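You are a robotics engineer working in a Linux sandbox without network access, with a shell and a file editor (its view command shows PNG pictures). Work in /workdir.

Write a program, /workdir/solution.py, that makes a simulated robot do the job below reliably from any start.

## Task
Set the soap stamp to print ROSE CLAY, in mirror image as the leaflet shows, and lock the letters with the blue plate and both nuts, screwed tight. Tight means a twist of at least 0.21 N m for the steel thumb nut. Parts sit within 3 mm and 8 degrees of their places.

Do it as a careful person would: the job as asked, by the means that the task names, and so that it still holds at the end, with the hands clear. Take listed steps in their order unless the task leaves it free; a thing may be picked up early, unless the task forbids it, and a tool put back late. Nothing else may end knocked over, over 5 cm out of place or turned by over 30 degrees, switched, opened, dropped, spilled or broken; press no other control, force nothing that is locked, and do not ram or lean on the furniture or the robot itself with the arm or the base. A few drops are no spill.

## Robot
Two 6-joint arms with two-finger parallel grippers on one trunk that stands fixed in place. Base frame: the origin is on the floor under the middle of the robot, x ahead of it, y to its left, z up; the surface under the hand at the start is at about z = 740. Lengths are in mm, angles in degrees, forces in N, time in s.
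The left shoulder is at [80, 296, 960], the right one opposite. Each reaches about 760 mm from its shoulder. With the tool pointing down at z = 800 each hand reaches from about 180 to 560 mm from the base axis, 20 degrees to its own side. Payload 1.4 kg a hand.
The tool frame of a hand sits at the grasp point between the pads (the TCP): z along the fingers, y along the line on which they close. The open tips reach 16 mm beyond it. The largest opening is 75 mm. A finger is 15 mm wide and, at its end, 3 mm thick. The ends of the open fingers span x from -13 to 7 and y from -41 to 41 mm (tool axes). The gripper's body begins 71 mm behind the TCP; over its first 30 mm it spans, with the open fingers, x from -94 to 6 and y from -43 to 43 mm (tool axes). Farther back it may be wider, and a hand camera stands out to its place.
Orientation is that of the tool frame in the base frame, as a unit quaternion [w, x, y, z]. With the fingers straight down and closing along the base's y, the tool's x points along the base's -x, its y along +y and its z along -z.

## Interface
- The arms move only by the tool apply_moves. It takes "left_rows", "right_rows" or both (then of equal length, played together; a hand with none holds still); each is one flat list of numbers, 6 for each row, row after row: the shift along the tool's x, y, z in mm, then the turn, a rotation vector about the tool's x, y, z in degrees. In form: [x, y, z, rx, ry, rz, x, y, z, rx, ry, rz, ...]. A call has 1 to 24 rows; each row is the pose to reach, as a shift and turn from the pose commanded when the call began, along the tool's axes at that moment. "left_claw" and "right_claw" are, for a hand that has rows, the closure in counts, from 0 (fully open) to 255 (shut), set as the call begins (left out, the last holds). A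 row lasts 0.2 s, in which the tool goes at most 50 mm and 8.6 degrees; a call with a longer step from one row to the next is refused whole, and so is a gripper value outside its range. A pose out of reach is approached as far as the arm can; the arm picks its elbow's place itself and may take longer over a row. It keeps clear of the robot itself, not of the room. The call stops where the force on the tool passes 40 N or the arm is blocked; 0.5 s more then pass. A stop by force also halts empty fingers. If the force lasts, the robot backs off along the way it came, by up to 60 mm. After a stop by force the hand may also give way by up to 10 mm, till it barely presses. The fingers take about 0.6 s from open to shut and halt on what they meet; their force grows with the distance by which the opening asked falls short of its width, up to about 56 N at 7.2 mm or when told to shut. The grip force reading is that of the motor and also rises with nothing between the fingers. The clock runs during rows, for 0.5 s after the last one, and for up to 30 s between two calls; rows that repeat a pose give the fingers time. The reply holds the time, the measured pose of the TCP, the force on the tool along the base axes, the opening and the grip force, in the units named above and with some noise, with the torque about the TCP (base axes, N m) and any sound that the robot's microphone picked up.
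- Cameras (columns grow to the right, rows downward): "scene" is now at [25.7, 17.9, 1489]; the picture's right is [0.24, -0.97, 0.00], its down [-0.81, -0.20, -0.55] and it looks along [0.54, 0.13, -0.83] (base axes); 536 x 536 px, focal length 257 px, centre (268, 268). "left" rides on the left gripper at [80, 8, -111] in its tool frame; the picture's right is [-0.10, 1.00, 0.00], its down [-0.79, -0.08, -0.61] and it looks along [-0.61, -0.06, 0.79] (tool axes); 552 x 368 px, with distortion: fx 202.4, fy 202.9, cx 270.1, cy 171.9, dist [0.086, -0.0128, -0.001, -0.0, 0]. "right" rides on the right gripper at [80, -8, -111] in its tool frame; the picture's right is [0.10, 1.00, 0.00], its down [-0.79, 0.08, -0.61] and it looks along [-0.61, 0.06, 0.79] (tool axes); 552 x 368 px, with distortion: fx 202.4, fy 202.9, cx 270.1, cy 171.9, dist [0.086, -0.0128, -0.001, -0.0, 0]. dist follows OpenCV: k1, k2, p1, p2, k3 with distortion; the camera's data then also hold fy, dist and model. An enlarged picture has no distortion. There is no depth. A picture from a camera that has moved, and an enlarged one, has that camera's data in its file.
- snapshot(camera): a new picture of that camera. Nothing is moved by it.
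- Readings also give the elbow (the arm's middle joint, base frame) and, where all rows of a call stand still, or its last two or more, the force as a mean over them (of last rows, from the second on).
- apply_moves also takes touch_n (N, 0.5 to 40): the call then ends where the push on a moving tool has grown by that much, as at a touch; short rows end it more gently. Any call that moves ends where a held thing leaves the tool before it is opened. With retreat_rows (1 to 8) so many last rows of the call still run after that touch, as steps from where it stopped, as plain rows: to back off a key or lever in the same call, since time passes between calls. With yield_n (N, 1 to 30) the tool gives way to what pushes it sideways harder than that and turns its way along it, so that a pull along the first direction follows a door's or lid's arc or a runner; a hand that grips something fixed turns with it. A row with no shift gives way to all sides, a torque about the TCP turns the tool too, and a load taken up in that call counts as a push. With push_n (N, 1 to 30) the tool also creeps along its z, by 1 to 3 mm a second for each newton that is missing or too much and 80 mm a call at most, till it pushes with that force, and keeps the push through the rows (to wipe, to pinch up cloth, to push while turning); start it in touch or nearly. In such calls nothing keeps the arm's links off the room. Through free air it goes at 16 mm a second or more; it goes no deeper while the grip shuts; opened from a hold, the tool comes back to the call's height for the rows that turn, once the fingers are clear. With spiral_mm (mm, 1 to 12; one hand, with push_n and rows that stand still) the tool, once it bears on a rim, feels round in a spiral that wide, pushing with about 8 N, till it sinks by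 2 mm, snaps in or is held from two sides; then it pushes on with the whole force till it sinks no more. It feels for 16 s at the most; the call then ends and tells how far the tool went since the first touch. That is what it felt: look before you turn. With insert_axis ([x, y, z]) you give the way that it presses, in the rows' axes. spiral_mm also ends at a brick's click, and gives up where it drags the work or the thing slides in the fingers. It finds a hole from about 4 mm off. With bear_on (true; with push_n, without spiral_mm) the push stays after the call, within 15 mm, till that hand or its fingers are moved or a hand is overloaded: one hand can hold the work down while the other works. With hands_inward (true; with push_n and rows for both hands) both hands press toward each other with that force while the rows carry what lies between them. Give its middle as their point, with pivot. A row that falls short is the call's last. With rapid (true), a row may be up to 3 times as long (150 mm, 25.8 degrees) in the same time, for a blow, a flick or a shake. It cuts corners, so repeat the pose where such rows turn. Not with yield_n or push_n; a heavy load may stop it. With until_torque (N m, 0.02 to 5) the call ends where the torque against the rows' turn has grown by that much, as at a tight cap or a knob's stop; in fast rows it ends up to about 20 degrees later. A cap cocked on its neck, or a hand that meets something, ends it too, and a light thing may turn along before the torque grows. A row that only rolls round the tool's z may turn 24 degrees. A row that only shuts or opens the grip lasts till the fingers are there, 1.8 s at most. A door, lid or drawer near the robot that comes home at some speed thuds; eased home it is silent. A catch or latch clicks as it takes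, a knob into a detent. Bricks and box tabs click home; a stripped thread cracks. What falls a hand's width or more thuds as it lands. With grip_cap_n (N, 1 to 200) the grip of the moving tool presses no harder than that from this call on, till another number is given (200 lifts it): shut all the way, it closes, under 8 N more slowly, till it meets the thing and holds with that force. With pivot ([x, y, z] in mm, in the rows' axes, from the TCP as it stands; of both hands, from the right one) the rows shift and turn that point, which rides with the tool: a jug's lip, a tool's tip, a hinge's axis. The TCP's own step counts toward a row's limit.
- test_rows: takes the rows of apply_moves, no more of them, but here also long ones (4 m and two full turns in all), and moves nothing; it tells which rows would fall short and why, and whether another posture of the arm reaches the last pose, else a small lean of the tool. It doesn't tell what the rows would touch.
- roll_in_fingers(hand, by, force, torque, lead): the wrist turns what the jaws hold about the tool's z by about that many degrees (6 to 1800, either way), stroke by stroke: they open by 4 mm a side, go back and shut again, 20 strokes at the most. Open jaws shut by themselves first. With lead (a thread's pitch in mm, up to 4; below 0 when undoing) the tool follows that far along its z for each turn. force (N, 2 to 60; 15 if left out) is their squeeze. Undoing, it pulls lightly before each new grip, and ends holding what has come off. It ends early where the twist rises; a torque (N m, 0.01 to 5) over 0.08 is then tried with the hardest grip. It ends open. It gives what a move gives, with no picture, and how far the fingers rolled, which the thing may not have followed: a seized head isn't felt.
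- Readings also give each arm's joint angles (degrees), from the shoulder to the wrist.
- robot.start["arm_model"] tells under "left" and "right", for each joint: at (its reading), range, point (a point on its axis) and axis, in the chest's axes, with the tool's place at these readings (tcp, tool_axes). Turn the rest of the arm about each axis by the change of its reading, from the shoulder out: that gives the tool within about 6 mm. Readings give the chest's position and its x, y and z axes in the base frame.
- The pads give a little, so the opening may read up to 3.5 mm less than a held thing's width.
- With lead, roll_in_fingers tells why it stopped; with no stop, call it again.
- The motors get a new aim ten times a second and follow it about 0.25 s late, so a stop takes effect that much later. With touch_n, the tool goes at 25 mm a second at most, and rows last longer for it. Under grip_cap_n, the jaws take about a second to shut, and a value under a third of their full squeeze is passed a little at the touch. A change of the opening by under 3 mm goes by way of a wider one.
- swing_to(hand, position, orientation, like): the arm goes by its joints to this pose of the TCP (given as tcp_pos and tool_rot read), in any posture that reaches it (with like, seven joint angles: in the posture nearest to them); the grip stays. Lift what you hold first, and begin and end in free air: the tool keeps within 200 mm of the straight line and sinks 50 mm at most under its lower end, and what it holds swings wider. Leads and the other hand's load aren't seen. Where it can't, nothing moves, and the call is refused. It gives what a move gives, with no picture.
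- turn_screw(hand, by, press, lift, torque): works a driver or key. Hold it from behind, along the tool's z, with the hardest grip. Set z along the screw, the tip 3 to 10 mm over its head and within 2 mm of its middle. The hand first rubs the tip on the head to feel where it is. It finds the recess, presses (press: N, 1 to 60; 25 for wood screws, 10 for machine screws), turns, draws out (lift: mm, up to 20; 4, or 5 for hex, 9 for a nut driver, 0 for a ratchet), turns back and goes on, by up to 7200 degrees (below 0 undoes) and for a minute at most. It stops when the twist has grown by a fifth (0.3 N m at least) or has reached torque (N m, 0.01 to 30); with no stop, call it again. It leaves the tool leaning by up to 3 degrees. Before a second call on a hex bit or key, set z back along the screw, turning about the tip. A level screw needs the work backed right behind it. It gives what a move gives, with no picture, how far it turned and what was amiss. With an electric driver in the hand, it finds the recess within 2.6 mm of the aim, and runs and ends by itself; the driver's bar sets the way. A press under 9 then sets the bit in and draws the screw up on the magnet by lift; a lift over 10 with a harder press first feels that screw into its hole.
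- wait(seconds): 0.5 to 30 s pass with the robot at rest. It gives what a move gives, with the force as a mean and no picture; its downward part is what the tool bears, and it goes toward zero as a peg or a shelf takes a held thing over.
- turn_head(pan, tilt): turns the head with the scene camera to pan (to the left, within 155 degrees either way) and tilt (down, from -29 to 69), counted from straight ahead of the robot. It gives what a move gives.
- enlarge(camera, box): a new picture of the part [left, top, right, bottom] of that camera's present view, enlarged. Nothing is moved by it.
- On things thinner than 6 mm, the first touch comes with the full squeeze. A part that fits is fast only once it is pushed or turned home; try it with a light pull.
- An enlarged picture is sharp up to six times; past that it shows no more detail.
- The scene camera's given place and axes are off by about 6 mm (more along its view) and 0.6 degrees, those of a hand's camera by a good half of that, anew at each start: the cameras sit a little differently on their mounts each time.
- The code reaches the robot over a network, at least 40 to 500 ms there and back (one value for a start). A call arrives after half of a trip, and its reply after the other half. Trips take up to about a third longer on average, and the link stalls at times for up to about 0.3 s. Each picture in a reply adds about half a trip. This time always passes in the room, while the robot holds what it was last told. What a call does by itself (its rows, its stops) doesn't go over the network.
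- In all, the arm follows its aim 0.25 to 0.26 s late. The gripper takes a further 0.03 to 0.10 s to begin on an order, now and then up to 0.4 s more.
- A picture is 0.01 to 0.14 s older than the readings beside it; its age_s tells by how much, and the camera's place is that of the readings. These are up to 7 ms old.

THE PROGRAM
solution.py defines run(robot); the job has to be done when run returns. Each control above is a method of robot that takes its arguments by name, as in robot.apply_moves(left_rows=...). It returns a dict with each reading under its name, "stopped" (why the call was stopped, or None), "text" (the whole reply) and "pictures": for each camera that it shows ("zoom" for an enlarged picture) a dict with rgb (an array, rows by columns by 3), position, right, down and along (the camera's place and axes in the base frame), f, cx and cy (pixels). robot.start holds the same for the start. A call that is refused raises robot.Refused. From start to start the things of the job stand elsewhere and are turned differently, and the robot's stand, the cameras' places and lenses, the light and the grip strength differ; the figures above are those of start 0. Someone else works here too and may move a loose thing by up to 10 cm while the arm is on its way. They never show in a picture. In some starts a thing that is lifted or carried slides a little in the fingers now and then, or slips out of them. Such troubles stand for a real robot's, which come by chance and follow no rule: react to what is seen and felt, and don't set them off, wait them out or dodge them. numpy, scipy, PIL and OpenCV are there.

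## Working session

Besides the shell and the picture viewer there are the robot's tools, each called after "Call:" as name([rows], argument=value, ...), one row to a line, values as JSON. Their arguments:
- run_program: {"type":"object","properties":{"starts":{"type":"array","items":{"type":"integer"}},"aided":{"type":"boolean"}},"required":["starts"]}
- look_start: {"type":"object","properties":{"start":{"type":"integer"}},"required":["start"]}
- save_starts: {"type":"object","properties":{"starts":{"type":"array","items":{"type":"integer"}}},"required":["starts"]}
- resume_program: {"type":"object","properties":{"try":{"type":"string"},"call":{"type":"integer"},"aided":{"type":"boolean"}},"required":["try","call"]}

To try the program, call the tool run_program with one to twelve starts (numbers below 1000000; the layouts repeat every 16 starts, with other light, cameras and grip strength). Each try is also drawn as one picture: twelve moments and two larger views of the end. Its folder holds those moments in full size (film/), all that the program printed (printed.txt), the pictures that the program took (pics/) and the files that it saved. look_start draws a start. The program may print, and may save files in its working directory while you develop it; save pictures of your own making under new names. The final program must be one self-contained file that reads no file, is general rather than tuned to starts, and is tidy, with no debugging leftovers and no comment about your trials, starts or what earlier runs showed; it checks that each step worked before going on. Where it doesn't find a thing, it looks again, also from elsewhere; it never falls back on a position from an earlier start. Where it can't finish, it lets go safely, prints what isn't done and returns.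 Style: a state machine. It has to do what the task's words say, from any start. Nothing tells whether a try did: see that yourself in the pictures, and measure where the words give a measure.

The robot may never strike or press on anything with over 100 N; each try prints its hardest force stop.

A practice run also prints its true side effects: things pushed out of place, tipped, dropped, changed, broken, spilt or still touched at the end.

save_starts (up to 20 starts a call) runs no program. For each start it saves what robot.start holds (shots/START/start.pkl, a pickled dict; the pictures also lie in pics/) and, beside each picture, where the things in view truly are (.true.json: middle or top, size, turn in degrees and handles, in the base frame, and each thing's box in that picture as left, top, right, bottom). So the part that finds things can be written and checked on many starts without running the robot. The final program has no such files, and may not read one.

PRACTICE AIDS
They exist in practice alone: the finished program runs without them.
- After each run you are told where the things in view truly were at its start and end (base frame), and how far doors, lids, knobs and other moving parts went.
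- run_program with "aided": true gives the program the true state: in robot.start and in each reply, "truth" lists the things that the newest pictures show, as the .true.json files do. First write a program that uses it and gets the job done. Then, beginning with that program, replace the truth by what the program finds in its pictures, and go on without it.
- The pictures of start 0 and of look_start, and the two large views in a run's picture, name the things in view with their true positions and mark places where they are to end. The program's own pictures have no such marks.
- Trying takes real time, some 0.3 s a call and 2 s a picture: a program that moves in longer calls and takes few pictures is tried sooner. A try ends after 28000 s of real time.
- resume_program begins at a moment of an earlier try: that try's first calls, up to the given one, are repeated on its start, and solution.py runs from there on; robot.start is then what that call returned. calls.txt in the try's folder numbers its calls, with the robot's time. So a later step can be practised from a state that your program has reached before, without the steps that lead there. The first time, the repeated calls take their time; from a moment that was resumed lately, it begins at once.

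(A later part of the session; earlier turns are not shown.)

```bash
cd /workdir; cat src/h_job.py
```

```text
# ---------------------------------------------------------------- the job

TRAVEL_HEIGHT, LOOK_HEIGHT = 852.0, 790.0
PARKING = ((250, 480, 960), (150, 560, 960))
TIGHT_TORQUE, NUT_GRIP, NUT_OPENING = 0.3, 30, 42
MOST_TROUBLES, MOST_ATTEMPTS, MOST_VAIN_LOOKS = 24, 20, 5


class Job:
    """The state machine. Each state is a method that checks its own outcome and returns the next state;
    a Trouble leads to recover, and from there to a new survey of the table."""

    def __init__(self, robot):
        self.link = Link(robot)
        self.arms = [Arm(self.link, name) for name in ('left', 'right')]
        self.parts, self.snug, self.tight, self.setbacks = {}, set(), set(), []
        self.arm = self.part = self.move = self.way = self.drag_plan = self.hold = None
        self.troubles = self.vain_looks = 0
        self.surveyed = False
        self.attempts = collections.Counter()

    def run(self):
        state = self.survey
        while state:
            say('STATE', state.__name__, self.part and self.part.name); snap(self, state)  # DEV
            try:
                state = state()
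            except (Trouble, self.link.robot.Refused) as trouble:
                print(f'{state.__name__}: {trouble}')
                self.troubles += 1
                endings = {self.give_up: self.withdraw, self.withdraw: None}
                state = endings.get(state, self.recover if self.troubles < MOST_TROUBLES else self.give_up)

    # ------------------------------------------------------------ what is known

    @property
    def H(self):
        return self.parts['holder'].T

    def undone(self):
        """The names of the parts that are not yet in their places, in the order of the job."""
        def done(part):
            return part is not None and part.seat is not None and (part.kind != 'nut' or part.seat[0, 3] in self.tight)
        return [name for name in (*WORDS, 'plate', *NUTS) if not done(self.parts.get(name))]

    def missing(self):
        return [name for name in ('holder', *WORDS, 'plate', *NUTS) if name not in self.parts]

    def strays(self):
        """The loose parts that lie on the holder, the highest first."""
        loose = [part for part in self.parts.values() if part.seat is None and part.kind in GRIPS
                 and part.corners[:, 2].min() > TABLE + 6 and self.parts['holder'].covers(part.corners.mean(0), 4)]
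        return sorted(loose, key=lambda part: -part.corners[:, 2].max())

    def due(self):
        """The parts whose turn it is, in the order in which they are best taken."""
        undone = self.undone()
        names = [name for name in undone if name in WORDS] or (['plate'] if 'plate' in undone else undone)
        return [self.parts[name] for name in names if name in self.parts]

    def planner(self, holder=None, keep_free=()):
        return Planner(self.arms, self.part, list(self.parts.values()), self.H if holder is None else holder,
                       self.setbacks, keep_free)

    def as_held(self):
        return Move(0.0, self.arm, Grasp(0.0, None, self.hold, min(75, round(self.arm.opening) + 22)), None)

    def seat(self, seat):
        self.part.seat, self.part.T, self.hold = seat, self.H @ seat, None

    # ------------------------------------------------------------ looking

    def locate(self, part, reach, shape, points):
        """A picture from the hand and the part's fit in it, looked for within this reach of its known place."""
        arm = self.arm
        sight = part.place - (arm.tool @ arm.mount)[:3, 3]
        view = arm.look(part.corners if points is None else carry(part.T, points), 3 + reach * arm.lens[0] / norm(sight))
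        if self.hold is not None:
            cover_up(view, Part('held', self.part.kind, arm.tool @ self.hold))
        pixels = reach * view.f / norm(sight)
        turnable = part.kind != 'nut' or not part.upright
        guesses = [shift(*(unit(sight) * reach * deep)) @ about(part.place, turn(Z, reach * turned * turnable)) @ part.T
                   for deep in (0, -.5, .5) for turned in (0, -.2, .2)]
        found = search_edges(view, shape, guesses, pixels, max(1.5, pixels / 25))
        if not found:
            return view, Fit(part.T, 0.0, 0, np.zeros((6, 6)))
        for other in self.parts.values():
            on_it = part.kind == 'holder' and other.seat is not None
            before_it = norm(other.place - view.camera[:3, 3]) < norm(sight) and other.corners[:, 2].max() > part.place[2] + 3
            in_shape = on_it and shape is SHAPES['covered'] and other.kind != 'nut'
            held = other is self.part and self.hold is not None
            if other is not part and (on_it or before_it) and not in_shape and not held:
                cover_up(view, Part('other', other.kind, found[0][1] @ inv(part.T) @ other.T))
        spread = [reach] * 3 + [4, 4, .01 if part.kind == 'nut' else 4]
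        fits = [fit_edges([view], shape, T, spread, prior=part.T) for _, T, _ in found[:4]]
        return view, max(fits, key=Fit.merit)

    def glimpse(self, part, reaches, shape, points):
        """The first picture in which the part is found, and its fit there."""
        for reach in reaches:
            view, fit = self.locate(part, reach, shape, points)
            if not part.upright and part.kind != 'plate' and fit.support < 0.8:
                others = find_strays(view, part.kind, [p for p in self.parts.values() if p.kind in ('holder', 'plate')])
                fit = max([fit] + [other for other in others if norm(other.T[:3, 3] - part.place) < 30 + reach],
                          key=lambda fit: fit.support)
            say('sight', part.name, reach, fit.support, fit.count, twist(inv(part.T) @ fit.T))  # DEV
            steep = unit(view.camera[:3, 3] - carry(fit.T, 30 * Z)) @ fit.T[:3, 2] > 0.55
            readable = part.kind == 'block' and part.upright and steep
            if fit.support > (0.5 if self.arm.errors.seen else 0.65) and fit.count > 20 \
                    and (not readable or shows_letter(view, fit.T, part.name, slack=1, least=0.3, margin=0.17)):
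                return view, fit
        return None, None

    def sight(self, part, reaches=(15, 40), shape=None, points=None):
        """Look at a part from where the hand is, and put right its pose and the arm's errors.
        What is seen amiss is looked at again, since the hand or the part may still be moving."""
        arm, expected, shape = self.arm, part.place, shape or part.shape
        for allowed in (8, 2, 2, 3):
            view, fit = self.glimpse(part, reaches, shape, points)
            place = np.zeros(3) if fit is None else fit.T[:3, 3]
            if norm(place - expected) < allowed:
                break
            expected = place
            self.link('wait', seconds=1.0)
        if fit is None:
            raise Trouble(f'{part.name} is not where it was')
        if tilt_of(part.T) < 0.01:
            moved = norm(fit.T[:2, 3] - part.T[:2, 3]) - 8 if arm.errors.seen else 0.0
            across = max(moved, 2.0 if part.kind == 'holder' else 3.0)
            arm.learn(fit, part.T, [across, across, .5, .3, .3, 99 if part.kind == 'nut' else across / 2])
            start, view.camera = arm.tool @ arm.mount @ inv(view.camera) @ fit.T, arm.tool @ arm.mount
            fit = fit_edges([view], shape, start, [2, 2, .25, .1, .1, .01 if part.kind == 'nut' else 2],
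                            prior=levelled(start, part.place[2]), reaches=(4, 2.5, 2))
            fit.T = levelled(fit.T, part.place[2])
            say('   refit', fit.support, twist(inv(part.T) @ fit.T), 'errors', arm.errors.at(arm.reading), true_note(self, part, fit.T))  # DEV
        part.T = fit.T
        for other in self.parts.values():
            if other.seat is not None:
                other.T = self.H @ other.seat
        return view

    def sight_holder(self, reaches=(8, 30)):
        covered = 'plate' in self.parts and self.parts['plate'].seat is not None
        return self.sight(self.parts['holder'], reaches, SHAPES['covered' if covered else 'holder'],
                          None if covered else corners((-70, -38, HOLDER_TOP), (70, 38, HOLDER_TOP)))

    def holding(self):
        endwise = self.part.kind == 'block' and abs(self.hold[1, 2]) > 0.7
        width = LETTER_TOP if endwise else GRIPS[self.part.kind].width
        return abs(self.arm.opening - width) < (5.5 if self.part.kind == 'block' else 3)

    def check_hold(self):
        """Make sure that the part is still in the jaws, and see how it sits there now."""
        arm, shape = self.arm, self.part.shape
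        if not self.holding():
            raise Trouble(f'{self.part.name} is not in the jaws')
        T, across = arm.tool @ self.hold, np.abs(self.hold[1, :3])
        view = arm.look(Part('held', self.part.kind, T).corners, 12)
        pad, axis = carry(arm.tool, PAD * Z), arm.tool[:3, 1]
        guesses = [about(pad, turn(axis, a)) @ T for a in (0, -6, 6, -14, 14)]
        found = search_edges(view, shape, guesses, 9 * view.f / norm(pad - view.camera[:3, 3]), 2.0)
        spread = np.r_[4 - 3.3 * across, 1 + 7 * across] * np.r_[np.ones(5), .01 if self.part.kind == 'nut' else 1]
        fits = [fit_edges([view], shape, start, spread, prior=T) for start in [T] + [f[1] for f in found[:2]]]
        fit = max(fits, key=lambda fit: fit.support + 0.03 * (fit is fits[0]))
        say('held', self.part.name, fit.support, fit.count, twist(inv(T) @ fit.T), 'open', arm.opening)  # DEV
        if fit.support > 0.35:
            self.hold = inv(arm.tool) @ fit.T

    # ------------------------------------------------------------ the arms

    def park(self, arm, station=0):
        if arm.parked_at != station:
            x, y, z = PARKING[station]
            empty = arm is not self.arm or self.hold is None
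            arm.travel(shift(x, y * arm.side, z) @ downward(0), TRAVEL_HEIGHT + 30, rest=1, opening=75 if empty else None)
            arm.parked_at = station
            if empty and not arm.fingers_found:
                arm.find_fingers()

    def use(self, arm):
        """Clear the way for this arm; the first time, let it take its bearings from a large part."""
        for other in self.arms:
            if other is not arm and other.parked_at is None:
                self.park(other)
        self.arm, self.surveyed = arm, False
        if not arm.errors.seen:
            marks = [part for part in self.parts.values()
                     if part.kind == 'holder' or (part.kind == 'plate' and part.seat is None)]
            tries, self.attempts[arm.name] = self.attempts[arm.name], self.attempts[arm.name] + 1
            marks.sort(key=lambda part: distance(arm.side, part.place) - 60 * (part.kind == 'holder'))
            mark = marks[tries // 2 % len(marks)]
            heading, back = outward(arm.side, mark.place), max(45.0, distance(arm.side, mark.place) - 520)
            x, y, _ = carry(flat(*mark.place, heading), -back * X)
            arm.travel(shift(max(x, 260), y, 865 + 40 * (tries % 2)) @ downward(heading, 20), TRAVEL_HEIGHT + 20)
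            self.sight_holder((45, 80)) if mark.kind == 'holder' else self.sight(mark, (45, 80))

    def release(self, opening, height):
        self.arm.slacken()
        self.arm.rise(height, opening)
        self.hold = None

    # ------------------------------------------------------------ states

    def survey(self):
        """Take stock of the table with the scene camera, the hands out of its way."""
        for arm in self.arms:
            self.park(arm, self.vain_looks % len(PARKING))
        view, held = overview(self.link), None if self.hold is None else self.part.name
        for arm in self.arms:
            view.hide(carry(arm.tool, corners((-105, -45, -170), (100, 45, 45))))
        found = take_stock(view, self.parts, held)
        say('SURVEY', stock_note(self, found))  # DEV
        self.parts, self.surveyed = {**found, held: self.part} if held else found or self.parts, True
        if found and not self.missing():
            self.vain_looks = 0
            return self.decide
        print('not seen:', ', '.join(self.missing() if found else ['holder']))
        self.vain_looks += 1
        if not found:
            return self.survey if self.vain_looks < MOST_VAIN_LOOKS else self.give_up
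        return self.decide if held else self.survey if self.vain_looks % 2 else self.search

    def search(self):
        """Look over the table with the hands' cameras for what the scene camera does not show."""
        for (x, tilt), y in itertools.product(((290, 0), (470, 10), (650, 30)), (410, 80, -250)):
            if set(self.missing()) <= {'plate'}:
                break
            arm = self.arms[y < 0]
            self.use(arm)
            tool = shift(x + 30, y, TABLE) @ downward(0, tilt) @ shift(z=-190)
            arm.travel(arm.raised(tool, 0), TRAVEL_HEIGHT, opening=0)
            view = arm.look(corners((x - 100, y - 170, TABLE), (x + 100, y + 170, TABLE)))
            self.parts.update(loose_parts(view, self.parts, None))
            say('SEARCH', x, y, view.f, self.missing())  # DEV
        return self.decide

    def decide(self):
        """Choose the next step, and the arm and the grasp for it."""
        if not self.undone():
            return self.withdraw
        if self.hold is not None:
            return self.start_move(self.plan_move([self.as_held()]))
        if overreach(self.H, WORK_REACH) > 0 and not self.strays():
            return self.choose_drag([self.parts[name] for name in self.undone() if name in self.parts])
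        if not self.due() and not self.strays():
            return self.survey if self.vain_looks < MOST_VAIN_LOOKS else self.give_up
        for self.part in self.strays() or self.due():
            if self.part.kind == 'plate' and not (self.attempts['plate'] or self.surveyed):
                return self.survey
            if self.part.kind == 'block' and 'plate' not in self.undone():
                self.parts['plate'].seat = None
                return self.decide
            if self.part.seat is not None:
                return self.tighten
            move = self.plan_move(self.planner().picks())
            awkward = move.cost > 12 and not self.part.upright and self.attempts[self.part.name] % 2 == 0
            if move.arm and not awkward:
                return self.start_move(move)
        return self.nudge

    def choose_drag(self, movable):
        drag = self.drag_plan = plan_drag(self.arms, self.parts['holder'], list(self.parts.values()), movable)
        if drag is None:
            raise Trouble('the holder is out of reach and cannot be drawn nearer')
        if not drag.blockers:
            return self.drag
        self.part = drag.blockers[0]
        planner = self.planner(drag.poses[-1], [carry(T, SOLIDS['holder'][0]) for T in drag.poses])
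        return self.start_move(planner.by_the_table(planner.picks()))

    def plan_move(self, picks):
        """To its place on the holder if the part's turn has come, else to the table."""
< truncated lines 275-277 >
...anner().best(picks) if ready else self.planner().by_the_table(picks)

    def start_move(self, move):
        self.attempts[self.part.name] += 1
        if move.arm is None or self.attempts[self.part.name] > MOST_ATTEMPTS:
            raise Trouble(f'no way found to move {self.part.name}')
        say('MOVE', self.part.name, move.arm.name, move.cost, 'tilt', tilt_in(move.grasp.hold), None if move.spot is None else twist(move.spot))  # DEV
        self.move = move
        return self.pick if self.hold is None else self.deliver

    def pick(self):
        part, (_, arm, grasp, _), before = self.part, self.move, self.part.T
        self.use(arm)
        if part.T is not before:
            return self.decide
        hover = shift(z=max(LOOK_HEIGHT, part.corners[:, 2].max() + 15) - lowest(grasp.tool)) @ grasp.tool
        arm.travel(arm.raised(grasp.tool, min(hover[2, 3], grasp.tool[2, 3] + 48)), TRAVEL_HEIGHT, opening=grasp.opening)
        self.sight(part)
        tool = part.T @ inv(before) @ grasp.tool
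        if norm(twist(inv(before) @ part.T)) > 8 or norm(tool[:2, 3] - arm.tool[:2, 3]) > 14:
            return self.decide
        if arm.descend(tool) > 7:
            raise Trouble(f'the hand does not get down to {part.name}')
        if lowest(tool) < TABLE + 1:
            arm.touch_down()
        hold = inv(untwist(twist(inv(tool) @ arm.tool) * (1, 0, 1, 0, 1, 0))) @ grasp.hold
        arm.rise(TRAVEL_HEIGHT, 0, grip_cap_n=200)
        self.hold = hold
        if not self.holding():
            raise Trouble(f'the jaws have missed {part.name}')
        return self.deliver

    def deliver(self):
        """Go on with the part in the jaws, to the table or to the holder."""
        if self.move.spot is not None:
            return self.set_down
        self.way = self.planner().way(self.arm, self.hold)
        if self.way.cost == np.inf:
            return self.decide
        return {'block': self.set_letter, 'plate': self.set_plate, 'nut': self.start_nut}[self.part.kind]

    def set_down(self):
        arm, part, spot = self.arm, self.part, self.move.spot
        self.use(arm)
        tool = setting(part.kind, self.hold, spot)
        if tool is not None:
            arm.travel(arm.raised(tool, tool[2, 3] + 40), TRAVEL_HEIGHT)
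            self.check_hold()
            tool = setting(part.kind, self.hold, spot)
        if tool is None:
            return self.decide
        if arm.descend(shift(z=2) @ tool, tolerance=4) > 12:
            raise Trouble(f'{part.name} does not get down to the table')
        arm.touch_down()
        say('TOUCH', twist(inv(tool) @ arm.tool))  # DEV
        fallen, part.T = not part.upright, levelled(arm.tool @ inv(tool) @ shift(*spot[:3, 3]), spot[2, 3]) @ pose(axes=spot[:3, :3])
        self.release(self.move.grasp.opening, arm.aim[2, 3] + 45)
        if fallen:
            return self.survey
        self.sight(part)
        return self.decide

    def nudge(self):
        """Push a part that cannot be gripped where it lies."""
        part, before, plan = self.part, self.part.T, self.planner().nudge()
        self.attempts[part.name] += 1
        if plan is None or self.attempts[part.name] > MOST_ATTEMPTS:
            raise Trouble(f'no way found to move {part.name}')
        _, arm, start, step = plan
        say('NUDGE', part.name, arm.name, plan.cost, start[:3, 3], tilt_in(inv(start)), step)  # DEV
        self.use(arm)
        if part.T is not before:
            return self.decide
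        arm.travel(arm.raised(start, start[2, 3] + 50), TRAVEL_HEIGHT, opening=30)
        self.sight(part)
        if norm(twist(inv(before) @ part.T)) > 15:
            return self.decide
        start = shift(*carry(part.T @ inv(before), start[:3, 3]) - start[:3, 3]) @ start
        arm.play([arm.aim] * 2, 0)
        if arm.descend(start) > 6:
            raise Trouble(f'the hand does not get down beside {part.name}')
        arm.play(arm.line(arm.aim, shift(*step) @ arm.aim, 6) + [shift(*step - 5 * unit(step)) @ arm.aim])
        self.setbacks.append((arm, start))
        self.release(None, TRAVEL_HEIGHT)
        return self.survey

    def first_pose(self):
        return self.H @ self.way.steps[0].pose @ inv(self.hold)

    def go_in(self, aside):
        """Look at the part and at the holder from a little aside, then follow the way; the part's pose from its seat."""
        arm = self.arm
        self.use(arm)
        for _ in range(3):
            arm.travel(self.H @ shift(*aside) @ inv(self.H) @ self.first_pose(), TRAVEL_HEIGHT + 10)
            self.check_hold()
            before = self.H
            self.sight_holder((12, 40))
            if norm(twist(inv(before) @ self.H)) < 10:
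                break
        arm.descend(self.first_pose(), tolerance=99)
        if self.part.kind != 'plate':
            self.sight_holder()
        say('   hover', hover_note(self))  # DEV
        lag = shift(*arm.lag * (.5, .5, 0))
        arm.play([pressing(arm.side, lag @ arm.reading_for(self.H @ P @ inv(self.hold)), self.H[:3, :3] @ force)
                  for P, force in self.way.steps[1:]])
        say('SUNK', twist(self.off_seat()))  # DEV
        return self.off_seat()

    def off_seat(self):
        return inv(self.H @ self.way.seat) @ self.arm.tool @ self.hold

    def back_out(self):
        """The part has not gone in: lift it out, to try another way."""
        self.setbacks.append((self.arm, self.first_pose()))
        self.arm.slacken()
        self.arm.rise(self.arm.reading[2, 3] + 35)
        return self.decide

    def set_letter(self):
        arm, part, off = self.arm, self.part, self.go_in((0, 0, 22))
        if off[2, 3] > 6 or norm(off[:2, 3]) > 9 or not self.holding():
            return self.back_out
        self.release(22, arm.reading[2, 3] + 50)
        self.seat(self.way.seat)
        if not shows_letter(self.sight_holder(), part.T, part.name, slack=2, least=0.45, margin=0.07):
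            raise Trouble(f'{part.name} is not seen in its pocket')
        return self.decide

    def set_plate(self):
        low_side = np.sign(self.way.steps[0].pose[1, 2])
        if self.go_in((0, -60 * low_side, 20))[2, 3] > 5 or not self.holding():
            return self.back_out
        self.release(72, self.arm.reading[2, 3] + 45)
        self.seat(self.way.seat)
        return self.press_plate

    def press_plate(self):
        """Rub the plate home over the feet of the studs, with the shut fingers between the rows of letters."""
        def tip(half, tilt):
            return self.H @ shift(z=HOLDER_TOP + PLATE_TOP) @ downward(half, tilt) @ shift(z=-15.5)

        _, arm, half, tilt = min(((strain(arm, tip(half, tilt)) + tilt / 20 + 2 * (arm is not self.arm), arm, half, tilt)
                                  for arm in self.arms for half in (0, 180) for tilt in (0, 10, 20, 30, 40)),
                                 key=lambda option: option[0])
        self.use(arm)
        arm.travel(arm.raised(tip(half, tilt), tip(half, tilt)[2, 3] + 30), arm.aim[2, 3], opening=0)
        self.sight_holder((12, 40))
        arm.descend(shift(z=5) @ tip(half, tilt), tolerance=3)
        rubs = [4.5 * np.sin(a) * way for way in (Y, X, X) for a in np.arange(1, 8) * 2 * np.pi / 7]
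        forces = [down * Z for down in (1.5, 0, -1.5, -3, -4.5)] + [self.H[:3, :3] @ rub - 6 * Z for rub in rubs]
        arm.play([pressing(arm.side, arm.reading_for(tip(half, tilt)), force) for force in forces])
        say('PRESSED', twist(inv(tip(half, tilt)) @ arm.tool))  # DEV
        arm.slacken()
        arm.rise(arm.reading[2, 3] + 50)
        if plate_height(self.sight_holder(), self.H) < 1.5:
            return self.decide
        self.attempts['press'] += 1
        if self.attempts['press'] % 3 == 0:
            raise Trouble('the plate does not lie flat on the holder')
        return self.press_plate

    def start_nut(self):
        """A nut that has caught on its thread does not follow a light pull up and outward."""
        arm = self.arm
        self.go_in((0, 0, 14))
        low = arm.reading
        pulled = [pressing(arm.side, low, 5.5 * Z + out * np.sign(self.way.seat[0, 3]) * self.H[:3, 0]) for out in (0, 5)]
        arm.play([pulled[0]] * 3 + arm.line(*pulled, 8) + [pulled[1]] * 2)
        asked, followed = ((T[:3, 3] - low[:3, 3]) * (1, 1, 0) for T in (pulled[1], arm.reading))
        say('PULL', asked, arm.reading[:3, 3] - low[:3, 3], followed @ asked / (asked @ asked), twist(self.off_seat()))  # DEV
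        if followed @ asked > 0.45 * (asked @ asked) or norm(self.off_seat()[:2, 3]) > 12 or not self.holding():
            return self.back_out
        arm.play([low] * 2)
        self.release(NUT_OPENING, arm.aim[2, 3] + 35)
        self.seat(self.way.seat)
        return self.tighten

    def tighten(self):
        """Turn the nut down stroke by stroke until it takes the torque."""
        part, options = self.part, []
        for arm, tilt in itertools.product(self.arms, (0, 10, 20, 30)):
            hold = inv(shift(z=14) @ downward(0, tilt) @ shift(z=-PAD))
            start, sweep = stroke(arm, part.place, hold)
            options.append((sweep - abs(tilt - 8) - 30 * (arm is not self.arm), arm, hold, start, sweep))
        _, arm, hold, start, sweep = max(options, key=lambda option: option[0])
        if sweep < 60:
            raise Trouble('the nut is out of reach')
        self.use(arm)

        def at(angle, up=0.0):
            return flat(*carry(self.H, part.seat[:3, 3] + up * Z), start - angle) @ inv(hold)

        arm.travel(at(0, 35), TRAVEL_HEIGHT, opening=NUT_OPENING)
        self.sight_holder((12, 40))
        if arm.descend(at(0), tolerance=3) > 6:
            raise Trouble('the hand does not get down round the nut')
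        angles = np.linspace(0, sweep, int(np.ceil(sweep / 20)) + 1)
        aims, stud = [arm.reading_for(at(a)) for a in angles], part.seat[0, 3]
        for _ in range(int(3000 / sweep)):
            if stud in self.snug:
                if self.takes_torque():
                    self.release(NUT_OPENING, arm.aim[2, 3] + 45)
                    return self.check_nut
                self.snug.remove(stud)
            else:
                reply = arm.play([aims[0]] * 4 + aims[1:], 0, rapid=True, grip_cap_n=NUT_GRIP, until_torque=TIGHT_TORQUE)
                say('STROKE', arm.read('wrist_torque'), twist(inv(self.H @ part.seat) @ arm.tool @ hold))  # DEV
                if reply['stopped']:
                    self.snug.add(stud)
                elif not self.holding():
                    raise Trouble('the jaws have lost the nut')
            self.tight.clear()
            turned = (start - yaw_of(arm.aim @ hold) + 30) % 360 - 30
            back = [aim for aim, a in zip(aims, angles) if a < turned - 2][::-1] or aims[:1]
            arm.play([arm.aim] * 2 + back + aims[:1], NUT_OPENING, rapid=True)
        raise Trouble('the nut does not get tight')

    def takes_torque(self):
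        """Twist in small steps with the hardest grip, and tell whether the nut stands against it.
        The pads hold better on some parts of the knurl than on others, so the twist may go on past a weak one."""
        arm, axis = self.arm, self.part.place
        arm.play([arm.aim] * 4, 0, grip_cap_n=200)
        for aim in [arm.reading_for(about(axis, turn(Z, -angle)) @ arm.tool) for angle in np.arange(4.5, 40, 2.5)]:
            arm.play([aim] * 3)
            say('TWIST', arm.read('wrist_torque'))  # DEV
            if not self.holding():
                raise Trouble('the jaws have lost the nut')
            if arm.read('wrist_torque')[2] > 0.4:
                return True
        return False

    def check_nut(self):
        """A tight nut has to be down on the plate."""
        view = self.sight_holder()
        view.free[:] = 1
        T = seated_nut(view, self.H, self.part.seat)
        if T is None or T[2, 3] > self.part.place[2] + 3.5:
            raise Trouble('the nut is not seen down on the plate')
        self.tight.add(self.part.seat[0, 3])
        return self.decide

    def drag(self):
        """Draw the holder nearer by one of its studs."""
        holder, (_, arm, tools, _, _) = self.parts['holder'], self.drag_plan
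        before = holder.T
        self.use(arm)
        if holder.T is not before:
            return self.decide
        self.attempts['holder'] += 1
        if self.attempts['holder'] > 10:
            raise Trouble('the holder does not come nearer')
        arm.travel(arm.raised(tools[0], tools[0][2, 3] + 32), TRAVEL_HEIGHT, opening=30)
        self.sight_holder((15, 40))
        if norm(twist(inv(before) @ holder.T)) > 8:
            return self.decide
        tools = [holder.T @ inv(before) @ tool for tool in tools]
        if arm.descend(tools[0]) > 5:
            raise Trouble('the hand does not get down to the stud')
        arm.play([arm.aim] * 3, 0, grip_cap_n=200)
        goals, pull = [arm.reading_for(tool) for tool in tools], 10 * unit(tools[-1][:3, 3] - tools[0][:3, 3])
        for stage in [goals[i:i + 4] for i in range(0, len(goals), 4)] + [goals[-1:]] * 2:
            if not 3 < arm.opening < 11:
                raise Trouble('the jaws have lost the stud')
            try:
                arm.play([pressing(arm.side, goal, pull - 2 * Z) for goal in stage + stage[-1:]])
            except Trouble:  # the soft arm has given all that it can; the survey tells how far the holder came
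                break
            short = (stage[-1][:3, 3] - arm.reading[:3, 3]) * (1, 1, 0)
            say('DRAG', pull, short, twist(arm.reading @ inv(stage[-1]))[3:], arm.reading[2, 3] - stage[-1][2, 3])  # DEV
            if stage[-1] is goals[-1] and norm(short) < 8:
                break
            pull = pull + 0.16 * short
            pull *= min(1.0, 22 / norm(pull))
        self.release(30, TRAVEL_HEIGHT)
        return self.survey

    def recover(self):
        """Get the hand clear, keeping only what it still holds well, and look at the table anew."""
        arm = self.arm
        if arm is not None and arm.parked_at is None:
            self.setbacks.append((arm, arm.tool))
            if self.hold is not None and not self.holding():
                self.hold = None
            arm.slacken()
            arm.rise(TRAVEL_HEIGHT, min(75, arm.opening + 10) if self.hold is None else None)
        return self.survey

    def give_up(self):
        """Tell what is left to do, and put down what is held."""
        print('not done:', ', '.join(self.undone()))
        if self.hold is not None:
            self.move = self.planner().by_the_table([self.as_held()])
            if self.move.arm:
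                self.set_down()
        return self.withdraw

    def withdraw(self):
        if self.arm is not None and self.arm.parked_at is None:
            self.release(min(75, self.arm.opening + 12), TRAVEL_HEIGHT)
        for arm in self.arms:
            self.park(arm)


def run(robot):
    Job(robot).run()
```

```bash
cd /workdir; cat src/c_parts.py; cat src/e_find.py
```

```text
# ---------------------------------------------------------------- the parts
# Each part's frame has its origin in the middle of its underside. The holder's red strip lies at its -y.

TABLE = 740.0
HOLDER_TOP, POCKET_DEPTH, STUD_X, STUD_TOP = 23.0, 12.0, 72.0, 37.0
FOOT_TOP, BLOCK_TOP, LETTER_TOP, PLATE_TOP, NUT_TOP, REST_TOP = 12.0, 29.3, 31.0, 6.0, 18.0, 16.0
POCKETS = {letter: np.array([28.5 - 19.0 * i, y]) for word, y in (('ROSE', 17.0), ('CLAY', -17.0))
           for i, letter in enumerate(word)}
FINGER = ((15.5, -6, 2.7), (-11, -25, 7.5), (-46, -55, 22), (-71, -94, 24))  # z, least x and thickness


def bow(x, y, half_x, half_y, start, end):
    a = np.radians(np.linspace(start, end, 14))
    return list(zip(x + half_x * np.cos(a), y + half_y * np.sin(a)))


STEM = [(3.7, -4.6), (3.7, 4.6)]
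STROKES = {  # as they look from above: mirrored
    'R': [STEM + bow(-1.2, 2.3, 2.5, 2.3, 90, 270) + [(3.7, 0)], [(0, 0), (-3.6, -4.6)]],
    'O': [bow(0, 0, 3.7, 4.6, 0, 180) + bow(0, 0, 3.7, 4.6, 180, 360)],
    'S': [bow(0, 2.3, 3.7, 2.3, 150, -90) + bow(0, -2.3, 3.7, 2.3, 90, 330)],
    'E': [[(-3.5, -4.6)] + STEM + [(-3.5, 4.6)], [(3.7, 0), (-2, 0)]],
    'C': [bow(0, 0, 3.7, 4.6, -138, 138)],
    'L': [[(-3.5, -4.6)] + STEM],
    'A': [[(-3.7, -4.6), (0, 4.6), (3.7, -4.6)], [(-2.4, -1.5), (2.4, -1.5)]],
    'Y': [[(-3.7, 4.6), (0, 0), (3.7, 4.6)], [(0, 0), (0, -4.6)]],
    'K': [STEM, [(3.7, -.8), (-3.5, 4.6)], [(1.3, 1), (-3.5, -4.6)]],
    'T': [[(-3.7, 4.6), (3.7, 4.6)], [(0, 4.6), (0, -4.6)]]}


def holder_shape():
    s, z = Shape(), HOLDER_TOP
    for centre in POCKETS.values():
        for out, along, reach, half in ((X, Y, 7.3, 9.3), (Y, X, 9.3, 7.3)):
            for side in (out, -out):
                for flare, drop, view in ((0.0, 0.7, dict(seen=-side)), (0.45, 0.0, dict(unseen=-side))):
                    middle = np.r_[centre, z - drop] + (reach + flare) * side
                    s.line(middle - half * along, middle + half * along, -side, DARK, pitch=4, **view)
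    for a in (1, -1):
        s.line((a * 92, -38, z), (a * 92, 38, z), -a * X, ANY, pitch=4)
        s.line((a * 92, -38, z), (a * 33, -38, z), Y, ANY, pitch=5)
        s.line((a * 30, -32, z + 2), (a * 30, -38, z + 2), -a * X, RED, unseen=a * X)
    s.line((-92, 38, z), (92, 38, z), -Y, ANY, pitch=5)
    s.line((-30, -32, z + 2), (30, -32, z + 2), -Y, RED, unseen=Y)
    s.line((-30, -32, z), (30, -32, z), Z, RED, seen=Y)
    s.line((-30, -38, z + 2), (30, -38, z + 2), Y, RED, unseen=-Y)
    return s.done()


def block_shape(with_step=False):
    s, fine = Shape(), dict(pitch=1.5, trim=1.0)
    s.frame((0, 0, BLOCK_TOP), 6.52, 6.52, 1, DARK, **fine)
    for a in (1, -1):
        for out, along, reach, half in ((a * X, Y, 6.85, 8.85), (a * Y, X, 8.85, 6.85)):
            ends = [reach * out + b * half * along + 0.2 * Z for b in (1, -1)]
            s.line(*ends, Z, BRASS, seen=out, unseen=-Z, **fine)
            s.line(*ends, -out, BRASS, seen=-Z, unseen=out, **fine)
            if with_step:
                s.line(*(end + (FOOT_TOP - 0.2) * Z for end in ends), -Z, ANY, seen=out, weight=2, **fine)
            ends = [6.85 * (out + b * along) + (BLOCK_TOP - 0.2) * Z for b in (1, -1)]
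            s.line(*ends, -Z, BRASS, seen=out, unseen=Z, **fine)
        for b in (1, -1):
            for wide, low, high in ((8.85, 0, FOOT_TOP), (6.85, FOOT_TOP + 5, BLOCK_TOP)):
                ends = (a * 6.85, b * wide, low), (a * 6.85, b * wide, high)
                s.line(*ends, -b * Y, BRASS, seen=a * X, unseen=b * Y, **fine)
                s.line(*ends, -a * X, BRASS, seen=b * Y, unseen=a * X, **fine)
    return s.done()


def plate_shape(s=None, base=0.0):
    s, z = s or Shape(), base + PLATE_TOP
    for a in (1, -1):
        for height, view, into_x, into_y in ((z, 'unseen', -a * X, -a * Y), (base + 0.4, 'seen', Z, Z)):
            s.line((a * 88, -29, height), (a * 88, 29, height), into_x, BLUE, pitch=4, **{view: a * X})
            s.line((-88, a * 29, height), (88, a * 29, height), into_y, BLUE, pitch=4, **{view: a * Y})
        if not base:
            s.frame((0, a * 17, z), 37, 7.45, -1, BLUE, pitch=4)
        s.ring((a * STUD_X, 0, z), 4.65, -1, BLUE, 12)
    return s.done()


def covered_shape():
    """The holder with the plate on it and the letters standing through the plate's windows."""
    s = plate_shape(rim_shape(), HOLDER_TOP)
    for letter, centre in POCKETS.items():
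        for stroke in STROKES[letter]:
            run = np.r_[0, np.cumsum(norm(np.diff(stroke, axis=0)))]
            points = np.array([(*(centre + [np.interp(d, run, axis) for axis in np.transpose(stroke)]), HOLDER_TOP - POCKET_DEPTH)
                               for d in np.linspace(0, run[-1], int(run[-1] / 2.2) + 1)])
            for (a, b), side in itertools.product(zip(points[::2], points[1::2]), (1, -1)):
                out = side * np.cross(unit(b - a), Z)
                for z, view in ((BLOCK_TOP + 0.5, 'seen'), (LETTER_TOP, 'unseen')):
                    s.line(a + out + z * Z, b + out + z * Z, out, DARK, trim=0, pitch=99, **{view: out})
    return s.done()


def rim_shape():
    """What shows of the holder with the plate on it."""
    s, z = Shape(), HOLDER_TOP
    for a in (1, -1):
        s.line((a * 92, -38, z), (a * 92, 38, z), -a * X, ANY, seen=(a * .87, 0, .5), pitch=4)
        s.line((a * 92, -38, z), (a * 33, -38, z), Y, ANY, seen=(0, -.6, .8), pitch=4)
    s.line((-92, 38, z), (92, 38, z), -Y, ANY, seen=(0, .6, .8), pitch=4)
    s.line((-30, -38, z + 2), (30, -38, z + 2), Y, RED, unseen=-Y)
    return s.done()


def nut_shape():
    s = Shape()
    s.ring((0, 0, NUT_TOP), 13.7, 1, ANY, 40)
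    s.ring((0, 0, NUT_TOP), 4.41, -1, ANY, 20)
    return s.done()


def fallen_nut_shape():
    """The knurled body, and the collar on its underside."""
    s = Shape()
    for z, face, rim in ((NUT_TOP, Z, NUT_TOP), (0, -Z, 5.3)):
        s.ring((0, 0, rim), 13.7, 1, ANY, 30, seen=face)
        s.ring((0, 0, z), 4.41, -1, ANY, 16, seen=face)
    s.ring((0, 0, 0), 9.6, 1, ANY, 16, seen=-Z, weight=0.5)
    for a in range(0, 360, 12):
        before, out, after = (turn(Z, a + d)[:3, 0] for d in (-6, 0, 6))
        s.line(14.1 * out + 6.5 * Z, 14.1 * out + 17 * Z, -out, ANY, seen=before + 0.03 * out, unseen=after, pitch=2)
        for radius, z, face, seen in ((14, 17.3, Z, out), (14, 6.2, -Z, out), (9.6, 0, -Z, out - 1.5 * Z)):
            s.line(radius * before + z * Z, radius * after + z * Z, -face, ANY, seen=seen, unseen=face, trim=0)
    return s.done()


def finger_shape(opening):
    """The fingers as the hand's camera sees them, in the tool's frame."""
    s, h = Shape(), opening / 2
    for a in (1, -1):
        s.line((6.8, a * (h + 3.27), 11.6), (6.8, a * (h + 7.01), -9.4), -a * Y, DARK, seen=X, pitch=2, trim=0)
        s.line((6.8, a * (h + 8.83), -15.4), (6.8, a * (h + 15.47), -31.4), -a * Y, DARK, seen=X, pitch=2, trim=0)
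        s.line((-8.7, a * h, 11.6), (-24.2, a * h, -10.4), a * Y, DARK, seen=-a * Y, pitch=3, trim=0)
        s.line((6.8, a * (h + .6), 14.6), (6.8, a * (h + 2), 14.6), -Z, DARK, seen=X, pitch=.7, trim=0, weight=4)
    return s.done()


def finger_hulls(opening):
    """Convex pieces of the two fingers, in the tool's frame."""
    cuts = [[(x, y, z) for x in (back, 7) for y in (opening / 2, opening / 2 + thick)] for z, back, thick in FINGER]
    return [np.array(a + b) * (1, side, 1) for a, b in zip(cuts, cuts[1:]) for side in (1, -1)]


SHAPES = {'holder': holder_shape(), 'block': block_shape(), 'plate': plate_shape(), 'nut': nut_shape(),
          'rim': rim_shape(), 'covered': covered_shape(),
          'fallen block': block_shape(True), 'fallen nut': fallen_nut_shape(), 'fallen plate': plate_shape()}
LYING = {'block': [shift(z=height) @ turn(Y, lean) @ turn(Z, roll) @ shift(z=-15) for height, lean, roll in (
             (6.85, 90, 0), (8.45, 96.6, 90), (6.85, 90, 180), (8.45, 96.6, 270))],
         'nut': [shift(z=14.1) @ turn(Y, 90) @ shift(z=-11.5)], 'plate': []}
UPSIDE_DOWN = {'block': shift(z=LETTER_TOP) @ turn(Y, 180), 'nut': shift(z=NUT_TOP) @ turn(Y, 180)}


# ---------------------------------------------------------------- letters

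def read_letter(view, T, slack=1):
    """How well each letter, at each quarter turn, matches the top of a block within the slack of this pose."""
    scale, level = 4, (BLOCK_TOP + LETTER_TOP) / 2
    x, y = np.meshgrid(*[np.arange(-(6 + slack) * scale, (6 + slack) * scale + 1) / scale] * 2)
    seen = view.sample(view.project(carry(T, np.dstack([x, y, 0 * x + level])))).mean(2)
    seen = np.minimum(seen, np.percentile(seen[np.maximum(abs(x), abs(y)) <= 6], 85))
    sight = (inv(T) @ view.camera)[:3, 3] - level * Z
    smear, blur = 0.85 * sight[:2] / max(sight[2], 0.4 * norm(sight)), max(0.8, 0.8 * scale * norm(sight) / view.f)
    scores = {}
    for (letter, strokes), quarter in itertools.product(STROKES.items(), range(4)):
        drawn = np.zeros((49, 49), np.float32)
        for stroke, side in itertools.product(strokes, (-1, 0, 1)):
            points = np.array(stroke) @ turn(Z, 90 * quarter)[:2, :2].T + side * smear
            cv2.polylines(drawn, [(16 * (points * scale + 24)).round().astype(np.int32)], False, 1, 8, shift=4)
        drawn = cv2.GaussianBlur(drawn, (0, 0), blur)
        scores[letter, quarter] = float(cv2.matchTemplate(seen, drawn, cv2.TM_CCOEFF_NORMED).max())
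    return scores


def shows_letter(view, T, letter, slack, least, margin):
    """Whether this letter, the right way round, is on top of a block at this pose."""
    scores = read_letter(view, T, slack)
    say('   letter', letter, scores[letter, 0], max(scores, key=scores.get), max(scores.values()), 'brass')  # DEV
    return scores[letter, 0] > max(least, max(scores.values()) - margin)


def pale_strokes(view, T, letter):
    """Whether the letter's strokes have the colour of type, and not that of the holder."""
    strokes = [np.linspace(stroke[:-1], stroke[1:], 4).reshape(-1, 2) for stroke in STROKES[letter]]
    r, g, b = view.sample(view.project(carry(T, [(*point, LETTER_TOP) for point in np.vstack(strokes)]))).mean(0)
    return r > b and g > 0.25


# ---------------------------------------------------------------- the table as a whole

AREA = np.array([[190.0, -450.0], [770.0, 620.0]])
FLAT = [8, 8, .3, .2, .2, 15]


def in_area(place):
    return bool(((place[:2] > AREA[0]) & (place[:2] < AREA[1])).all())


def overview(link):
    """One sharp picture of the table, put together from enlarged parts of the scene camera's view."""
    link('turn_head', pan=4, tilt=58)
    wide = link('snapshot', camera='scene')['pictures']['scene']
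    f, low, size = 1400.0, np.array([-0.70, -0.26]), (1876, 924)

    def spread(picture, image):
        zoom = f / picture['f']
        offset = -low * f - 0.5 - zoom * (np.array([picture['cx'], picture['cy']]) - 0.5)
        return cv2.warpAffine(np.float32(image), np.c_[zoom * np.eye(2), offset], size)

    whole = spread(wide, wide['rgb'])
    for v, u in itertools.product((-0.07, 0.21), (-0.51, -0.19, 0.13, 0.45)):
        box = np.array([u - .19, v - .19, u + .19, v + .19]) * wide['f'] + [wide['cx'], wide['cy']] * 2
        tile = link('enlarge', camera='scene', box=[int(b) for b in box.round()])['pictures']['zoom']
        rgb, share = spread(tile, tile['rgb']), np.zeros(tile['rgb'].shape[:2], np.float32)
        share[20:-20, 20:-20] = 1
        share = spread(tile, cv2.blur(share, (31, 31)))[..., None]
        inside = share[..., 0] > 0.99
        whole += share * (rgb * np.median((whole[inside][::9] + 1) / (rgb[inside][::9] + 1), 0) - whole)
    view = View(dict(rgb=whole, f=f, cx=-low[0] * f, cy=-low[1] * f), camera_pose(wide), 1.0)
    table = np.array([(x, y, TABLE) for x in range(280, 660, 10) for y in range(-300, 500, 10)])
    view.rgb /= np.median(view.sample(view.project(table)), 0)
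    return view


def footprint(view, pixels, z):
    """The middle, length and heading of the smallest rectangle round these pixels, laid on this level."""
    middle, sides, angle = cv2.minAreaRect(np.float32(view.on_level(pixels, z)[:, :2]))
    return np.array(middle), max(sides), angle if sides[0] >= sides[1] else angle + 90


def best_fit(view, shape, guesses, reach, spread, keep=2):
    """Search from these guesses, as far as the reach (pixels), and fit; the best fit."""
    view = view.around(np.vstack([carry(T, shape.at) for T in guesses]), reach + 25)
    found = search_edges(view, shape, guesses, reach, blur=max(1.0, min(3.0, reach / 20)))
    fits = [fit_edges([view], shape, T, spread, prior=resting(view, T, guess)) for _, T, guess in found[:keep]]
    return max(fits, key=lambda fit: fit.support, default=Fit(guesses[0], 0.0, 0, np.zeros((6, 6))))


def resting(view, T, like):
    """The pose moved along the line of sight until it is as high as the other one."""
    sight = T[:3, 3] - view.camera[:3, 3]
    return shift(*(sight * (like[2, 3] - T[2, 3]) / min(sight[2], -1.0))) @ T


def find_holder(view, last):
    """The holder, looked for by its red strip and where it was last, and failing that farther round there."""
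    def fits(guesses, reach):
        found = [best_fit(view, SHAPES[kind], guesses, reach, [8, 8, 10, .6, .6, 5]) for kind in ('holder', 'covered')]
        return [fit for fit in found if in_area(fit.T[:3, 3] + 50 * X)]

    found = [] if last is None else fits([last.T], 40)
    for pixels in blobs(view.coloured(RED), 150)[:6]:
        middle, length, heading = footprint(view, pixels, TABLE + HOLDER_TOP + 2)
        if 20 < length < 80 and in_area(middle):
            found += [fit for half in (0, 180) for fit in fits([flat(*middle, TABLE, heading + half) @ shift(y=35)], 40)]
    if last is not None and all(fit.support < 0.6 for fit in found):
        found += [fit for fit in fits([last.T @ turn(Z, a) for a in range(-40, 41, 4)], 200) if fit.support > 0.65]
    return max(found, key=lambda fit: fit.support, default=None)


def find_plate(view):
    fits = []
    for pixels in blobs(view.coloured(BLUE), 2000)[:4]:
        middle, length, heading = footprint(view, pixels, TABLE + REST_TOP + PLATE_TOP)
        if length > 120 and in_area(middle):
            guesses = [flat(*middle, TABLE + REST_TOP, heading + d) for d in (-4, 0, 4)]
            fits.append(best_fit(view, SHAPES['plate'], guesses, 30, [8, 8, 20, 3, 3, 5], keep=4))
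    return max(fits, key=lambda fit: fit.support, default=None)


def fallen_fit(view, kind, place, posture):
    """The best fit of a part that lies in this posture near this place, turned anyhow."""
    guesses = [flat(*place, yaw) @ posture for yaw in range(0, 360, 15)]
    return best_fit(view, SHAPES['fallen ' + kind], guesses, 9 * view.scale(place), [3, 3, 3, 6, 6, 6], keep=4)


def find_blocks(view):
    """The poses of the blocks that stand on the table, with their letters' scores; they are then hidden."""
    found = []
    for _ in range(3):
        for pixels in blobs(view.coloured(BRASS), 200):
            middle = view.on_level(pixels, TABLE + 11).mean(0)
            if not in_area(middle) or len(pixels) > 9000:
                continue
            guesses = [flat(*middle[:2], TABLE, yaw) for yaw in range(0, 180, 15)]
            fit = best_fit(view, SHAPES['block'], guesses, 12 + len(pixels) / 100, FLAT, keep=3)
            scores = read_letter(view, fit.T)
            rivals = (fallen_fit(view, 'block', middle - 11 * Z, posture) for posture in LYING['block'][:2])
            if fit.support > 0.45 and max(scores.values()) > 0.6 \
                    and (fit.support > 0.8 or all(rival.support < max(0.75, fit.support + 0.1) for rival in rivals)):
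                found.append((levelled(fit.T, TABLE), scores))
                view.hide(carry(fit.T, corners((-9, -10, 0), (9, 10, LETTER_TOP))))
    return found


def find_nuts(view, level):
    """Fits of what looks like a nut that lies flat on this level, the best first."""
    x, y = np.meshgrid(*(np.arange(*ends) for ends in AREA.T), indexing='ij')
    at = view.project(np.dstack([x, y, 0 * x + level + NUT_TOP]))
    plan = np.log(cv2.GaussianBlur(view.sample(at), (0, 0), 0.8) + 0.1)
    slopes, free = np.gradient(plan, axis=(0, 1)), view.shows(at)
    rings = np.zeros((2,) + x.shape, np.float32)
    for a in np.radians(np.arange(0, 360, 15)):
        across = free * norm(slopes[0] * np.cos(a) + slopes[1] * np.sin(a))
        for ring, radius in zip(rings, (13.7, 4.4)):
            ring += np.roll(across / (across + 0.12), [-round(radius * np.cos(a)), -round(radius * np.sin(a))], (0, 1))
    score, fits = rings.prod(0), []
    for _ in range(8):
        i, j = np.unravel_index(score.argmax(), score.shape)
        fit = fit_edges([view], SHAPES['nut'], shift(x[i, j], y[i, j], level), [3, 3, .3, .2, .2, .01], reaches=(3, 2, 2))
        fits += [(score[i, j] * fit.support, fit)] if fit.support > 0.82 and fit.count > 30 else []
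        score[np.hypot(x - x[i, j], y - y[i, j]) < 20] = 0
    return [fit for _, fit in sorted(fits, key=lambda f: -f[0])]


def find_strays(view, kind, supports):
    """Fits of the blocks or nuts that lie anyhow, on the table or on one of the supports; the best first."""
    def merit(fit):
        if kind == 'block' and tilt_of(fit.T) < 25:
            return fit.support + (0.3 if max(read_letter(view, fit.T).values()) > 0.68 else -1.0)
        return fit.support - 0.2 * (kind == 'block' and tilt_of(fit.T) > 135)

    found = []
    for pixels in blobs(view.coloured(BRASS) if kind == 'block' else view.unlike_ground(), 250)[:12]:
        level = max([TABLE] + [part.top for part in supports if part.covers(view.on_level(pixels, part.top + 8).mean(0))])
        middle = view.on_level(pixels, level + 9).mean(0)
        if in_area(middle) and 60 < len(pixels) / view.scale(middle) ** 2 < 2300:
            postures = LYING[kind][:2] + [UPSIDE_DOWN[kind], np.eye(4)]
            fits = [fallen_fit(view, kind, middle - 9 * Z, posture) for posture in postures]
            say('   stray', kind, middle, np.array([fit.support for fit in fits]), np.array([merit(fit) for fit in fits]))  # DEV
            found += [max(fits, key=merit)]
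    least = 0.5 if kind == 'block' else 0.74
    return sorted((fit for fit in found if fit.support > least and in_area(fit.T[:3, 3])), key=lambda fit: -fit.support)
```

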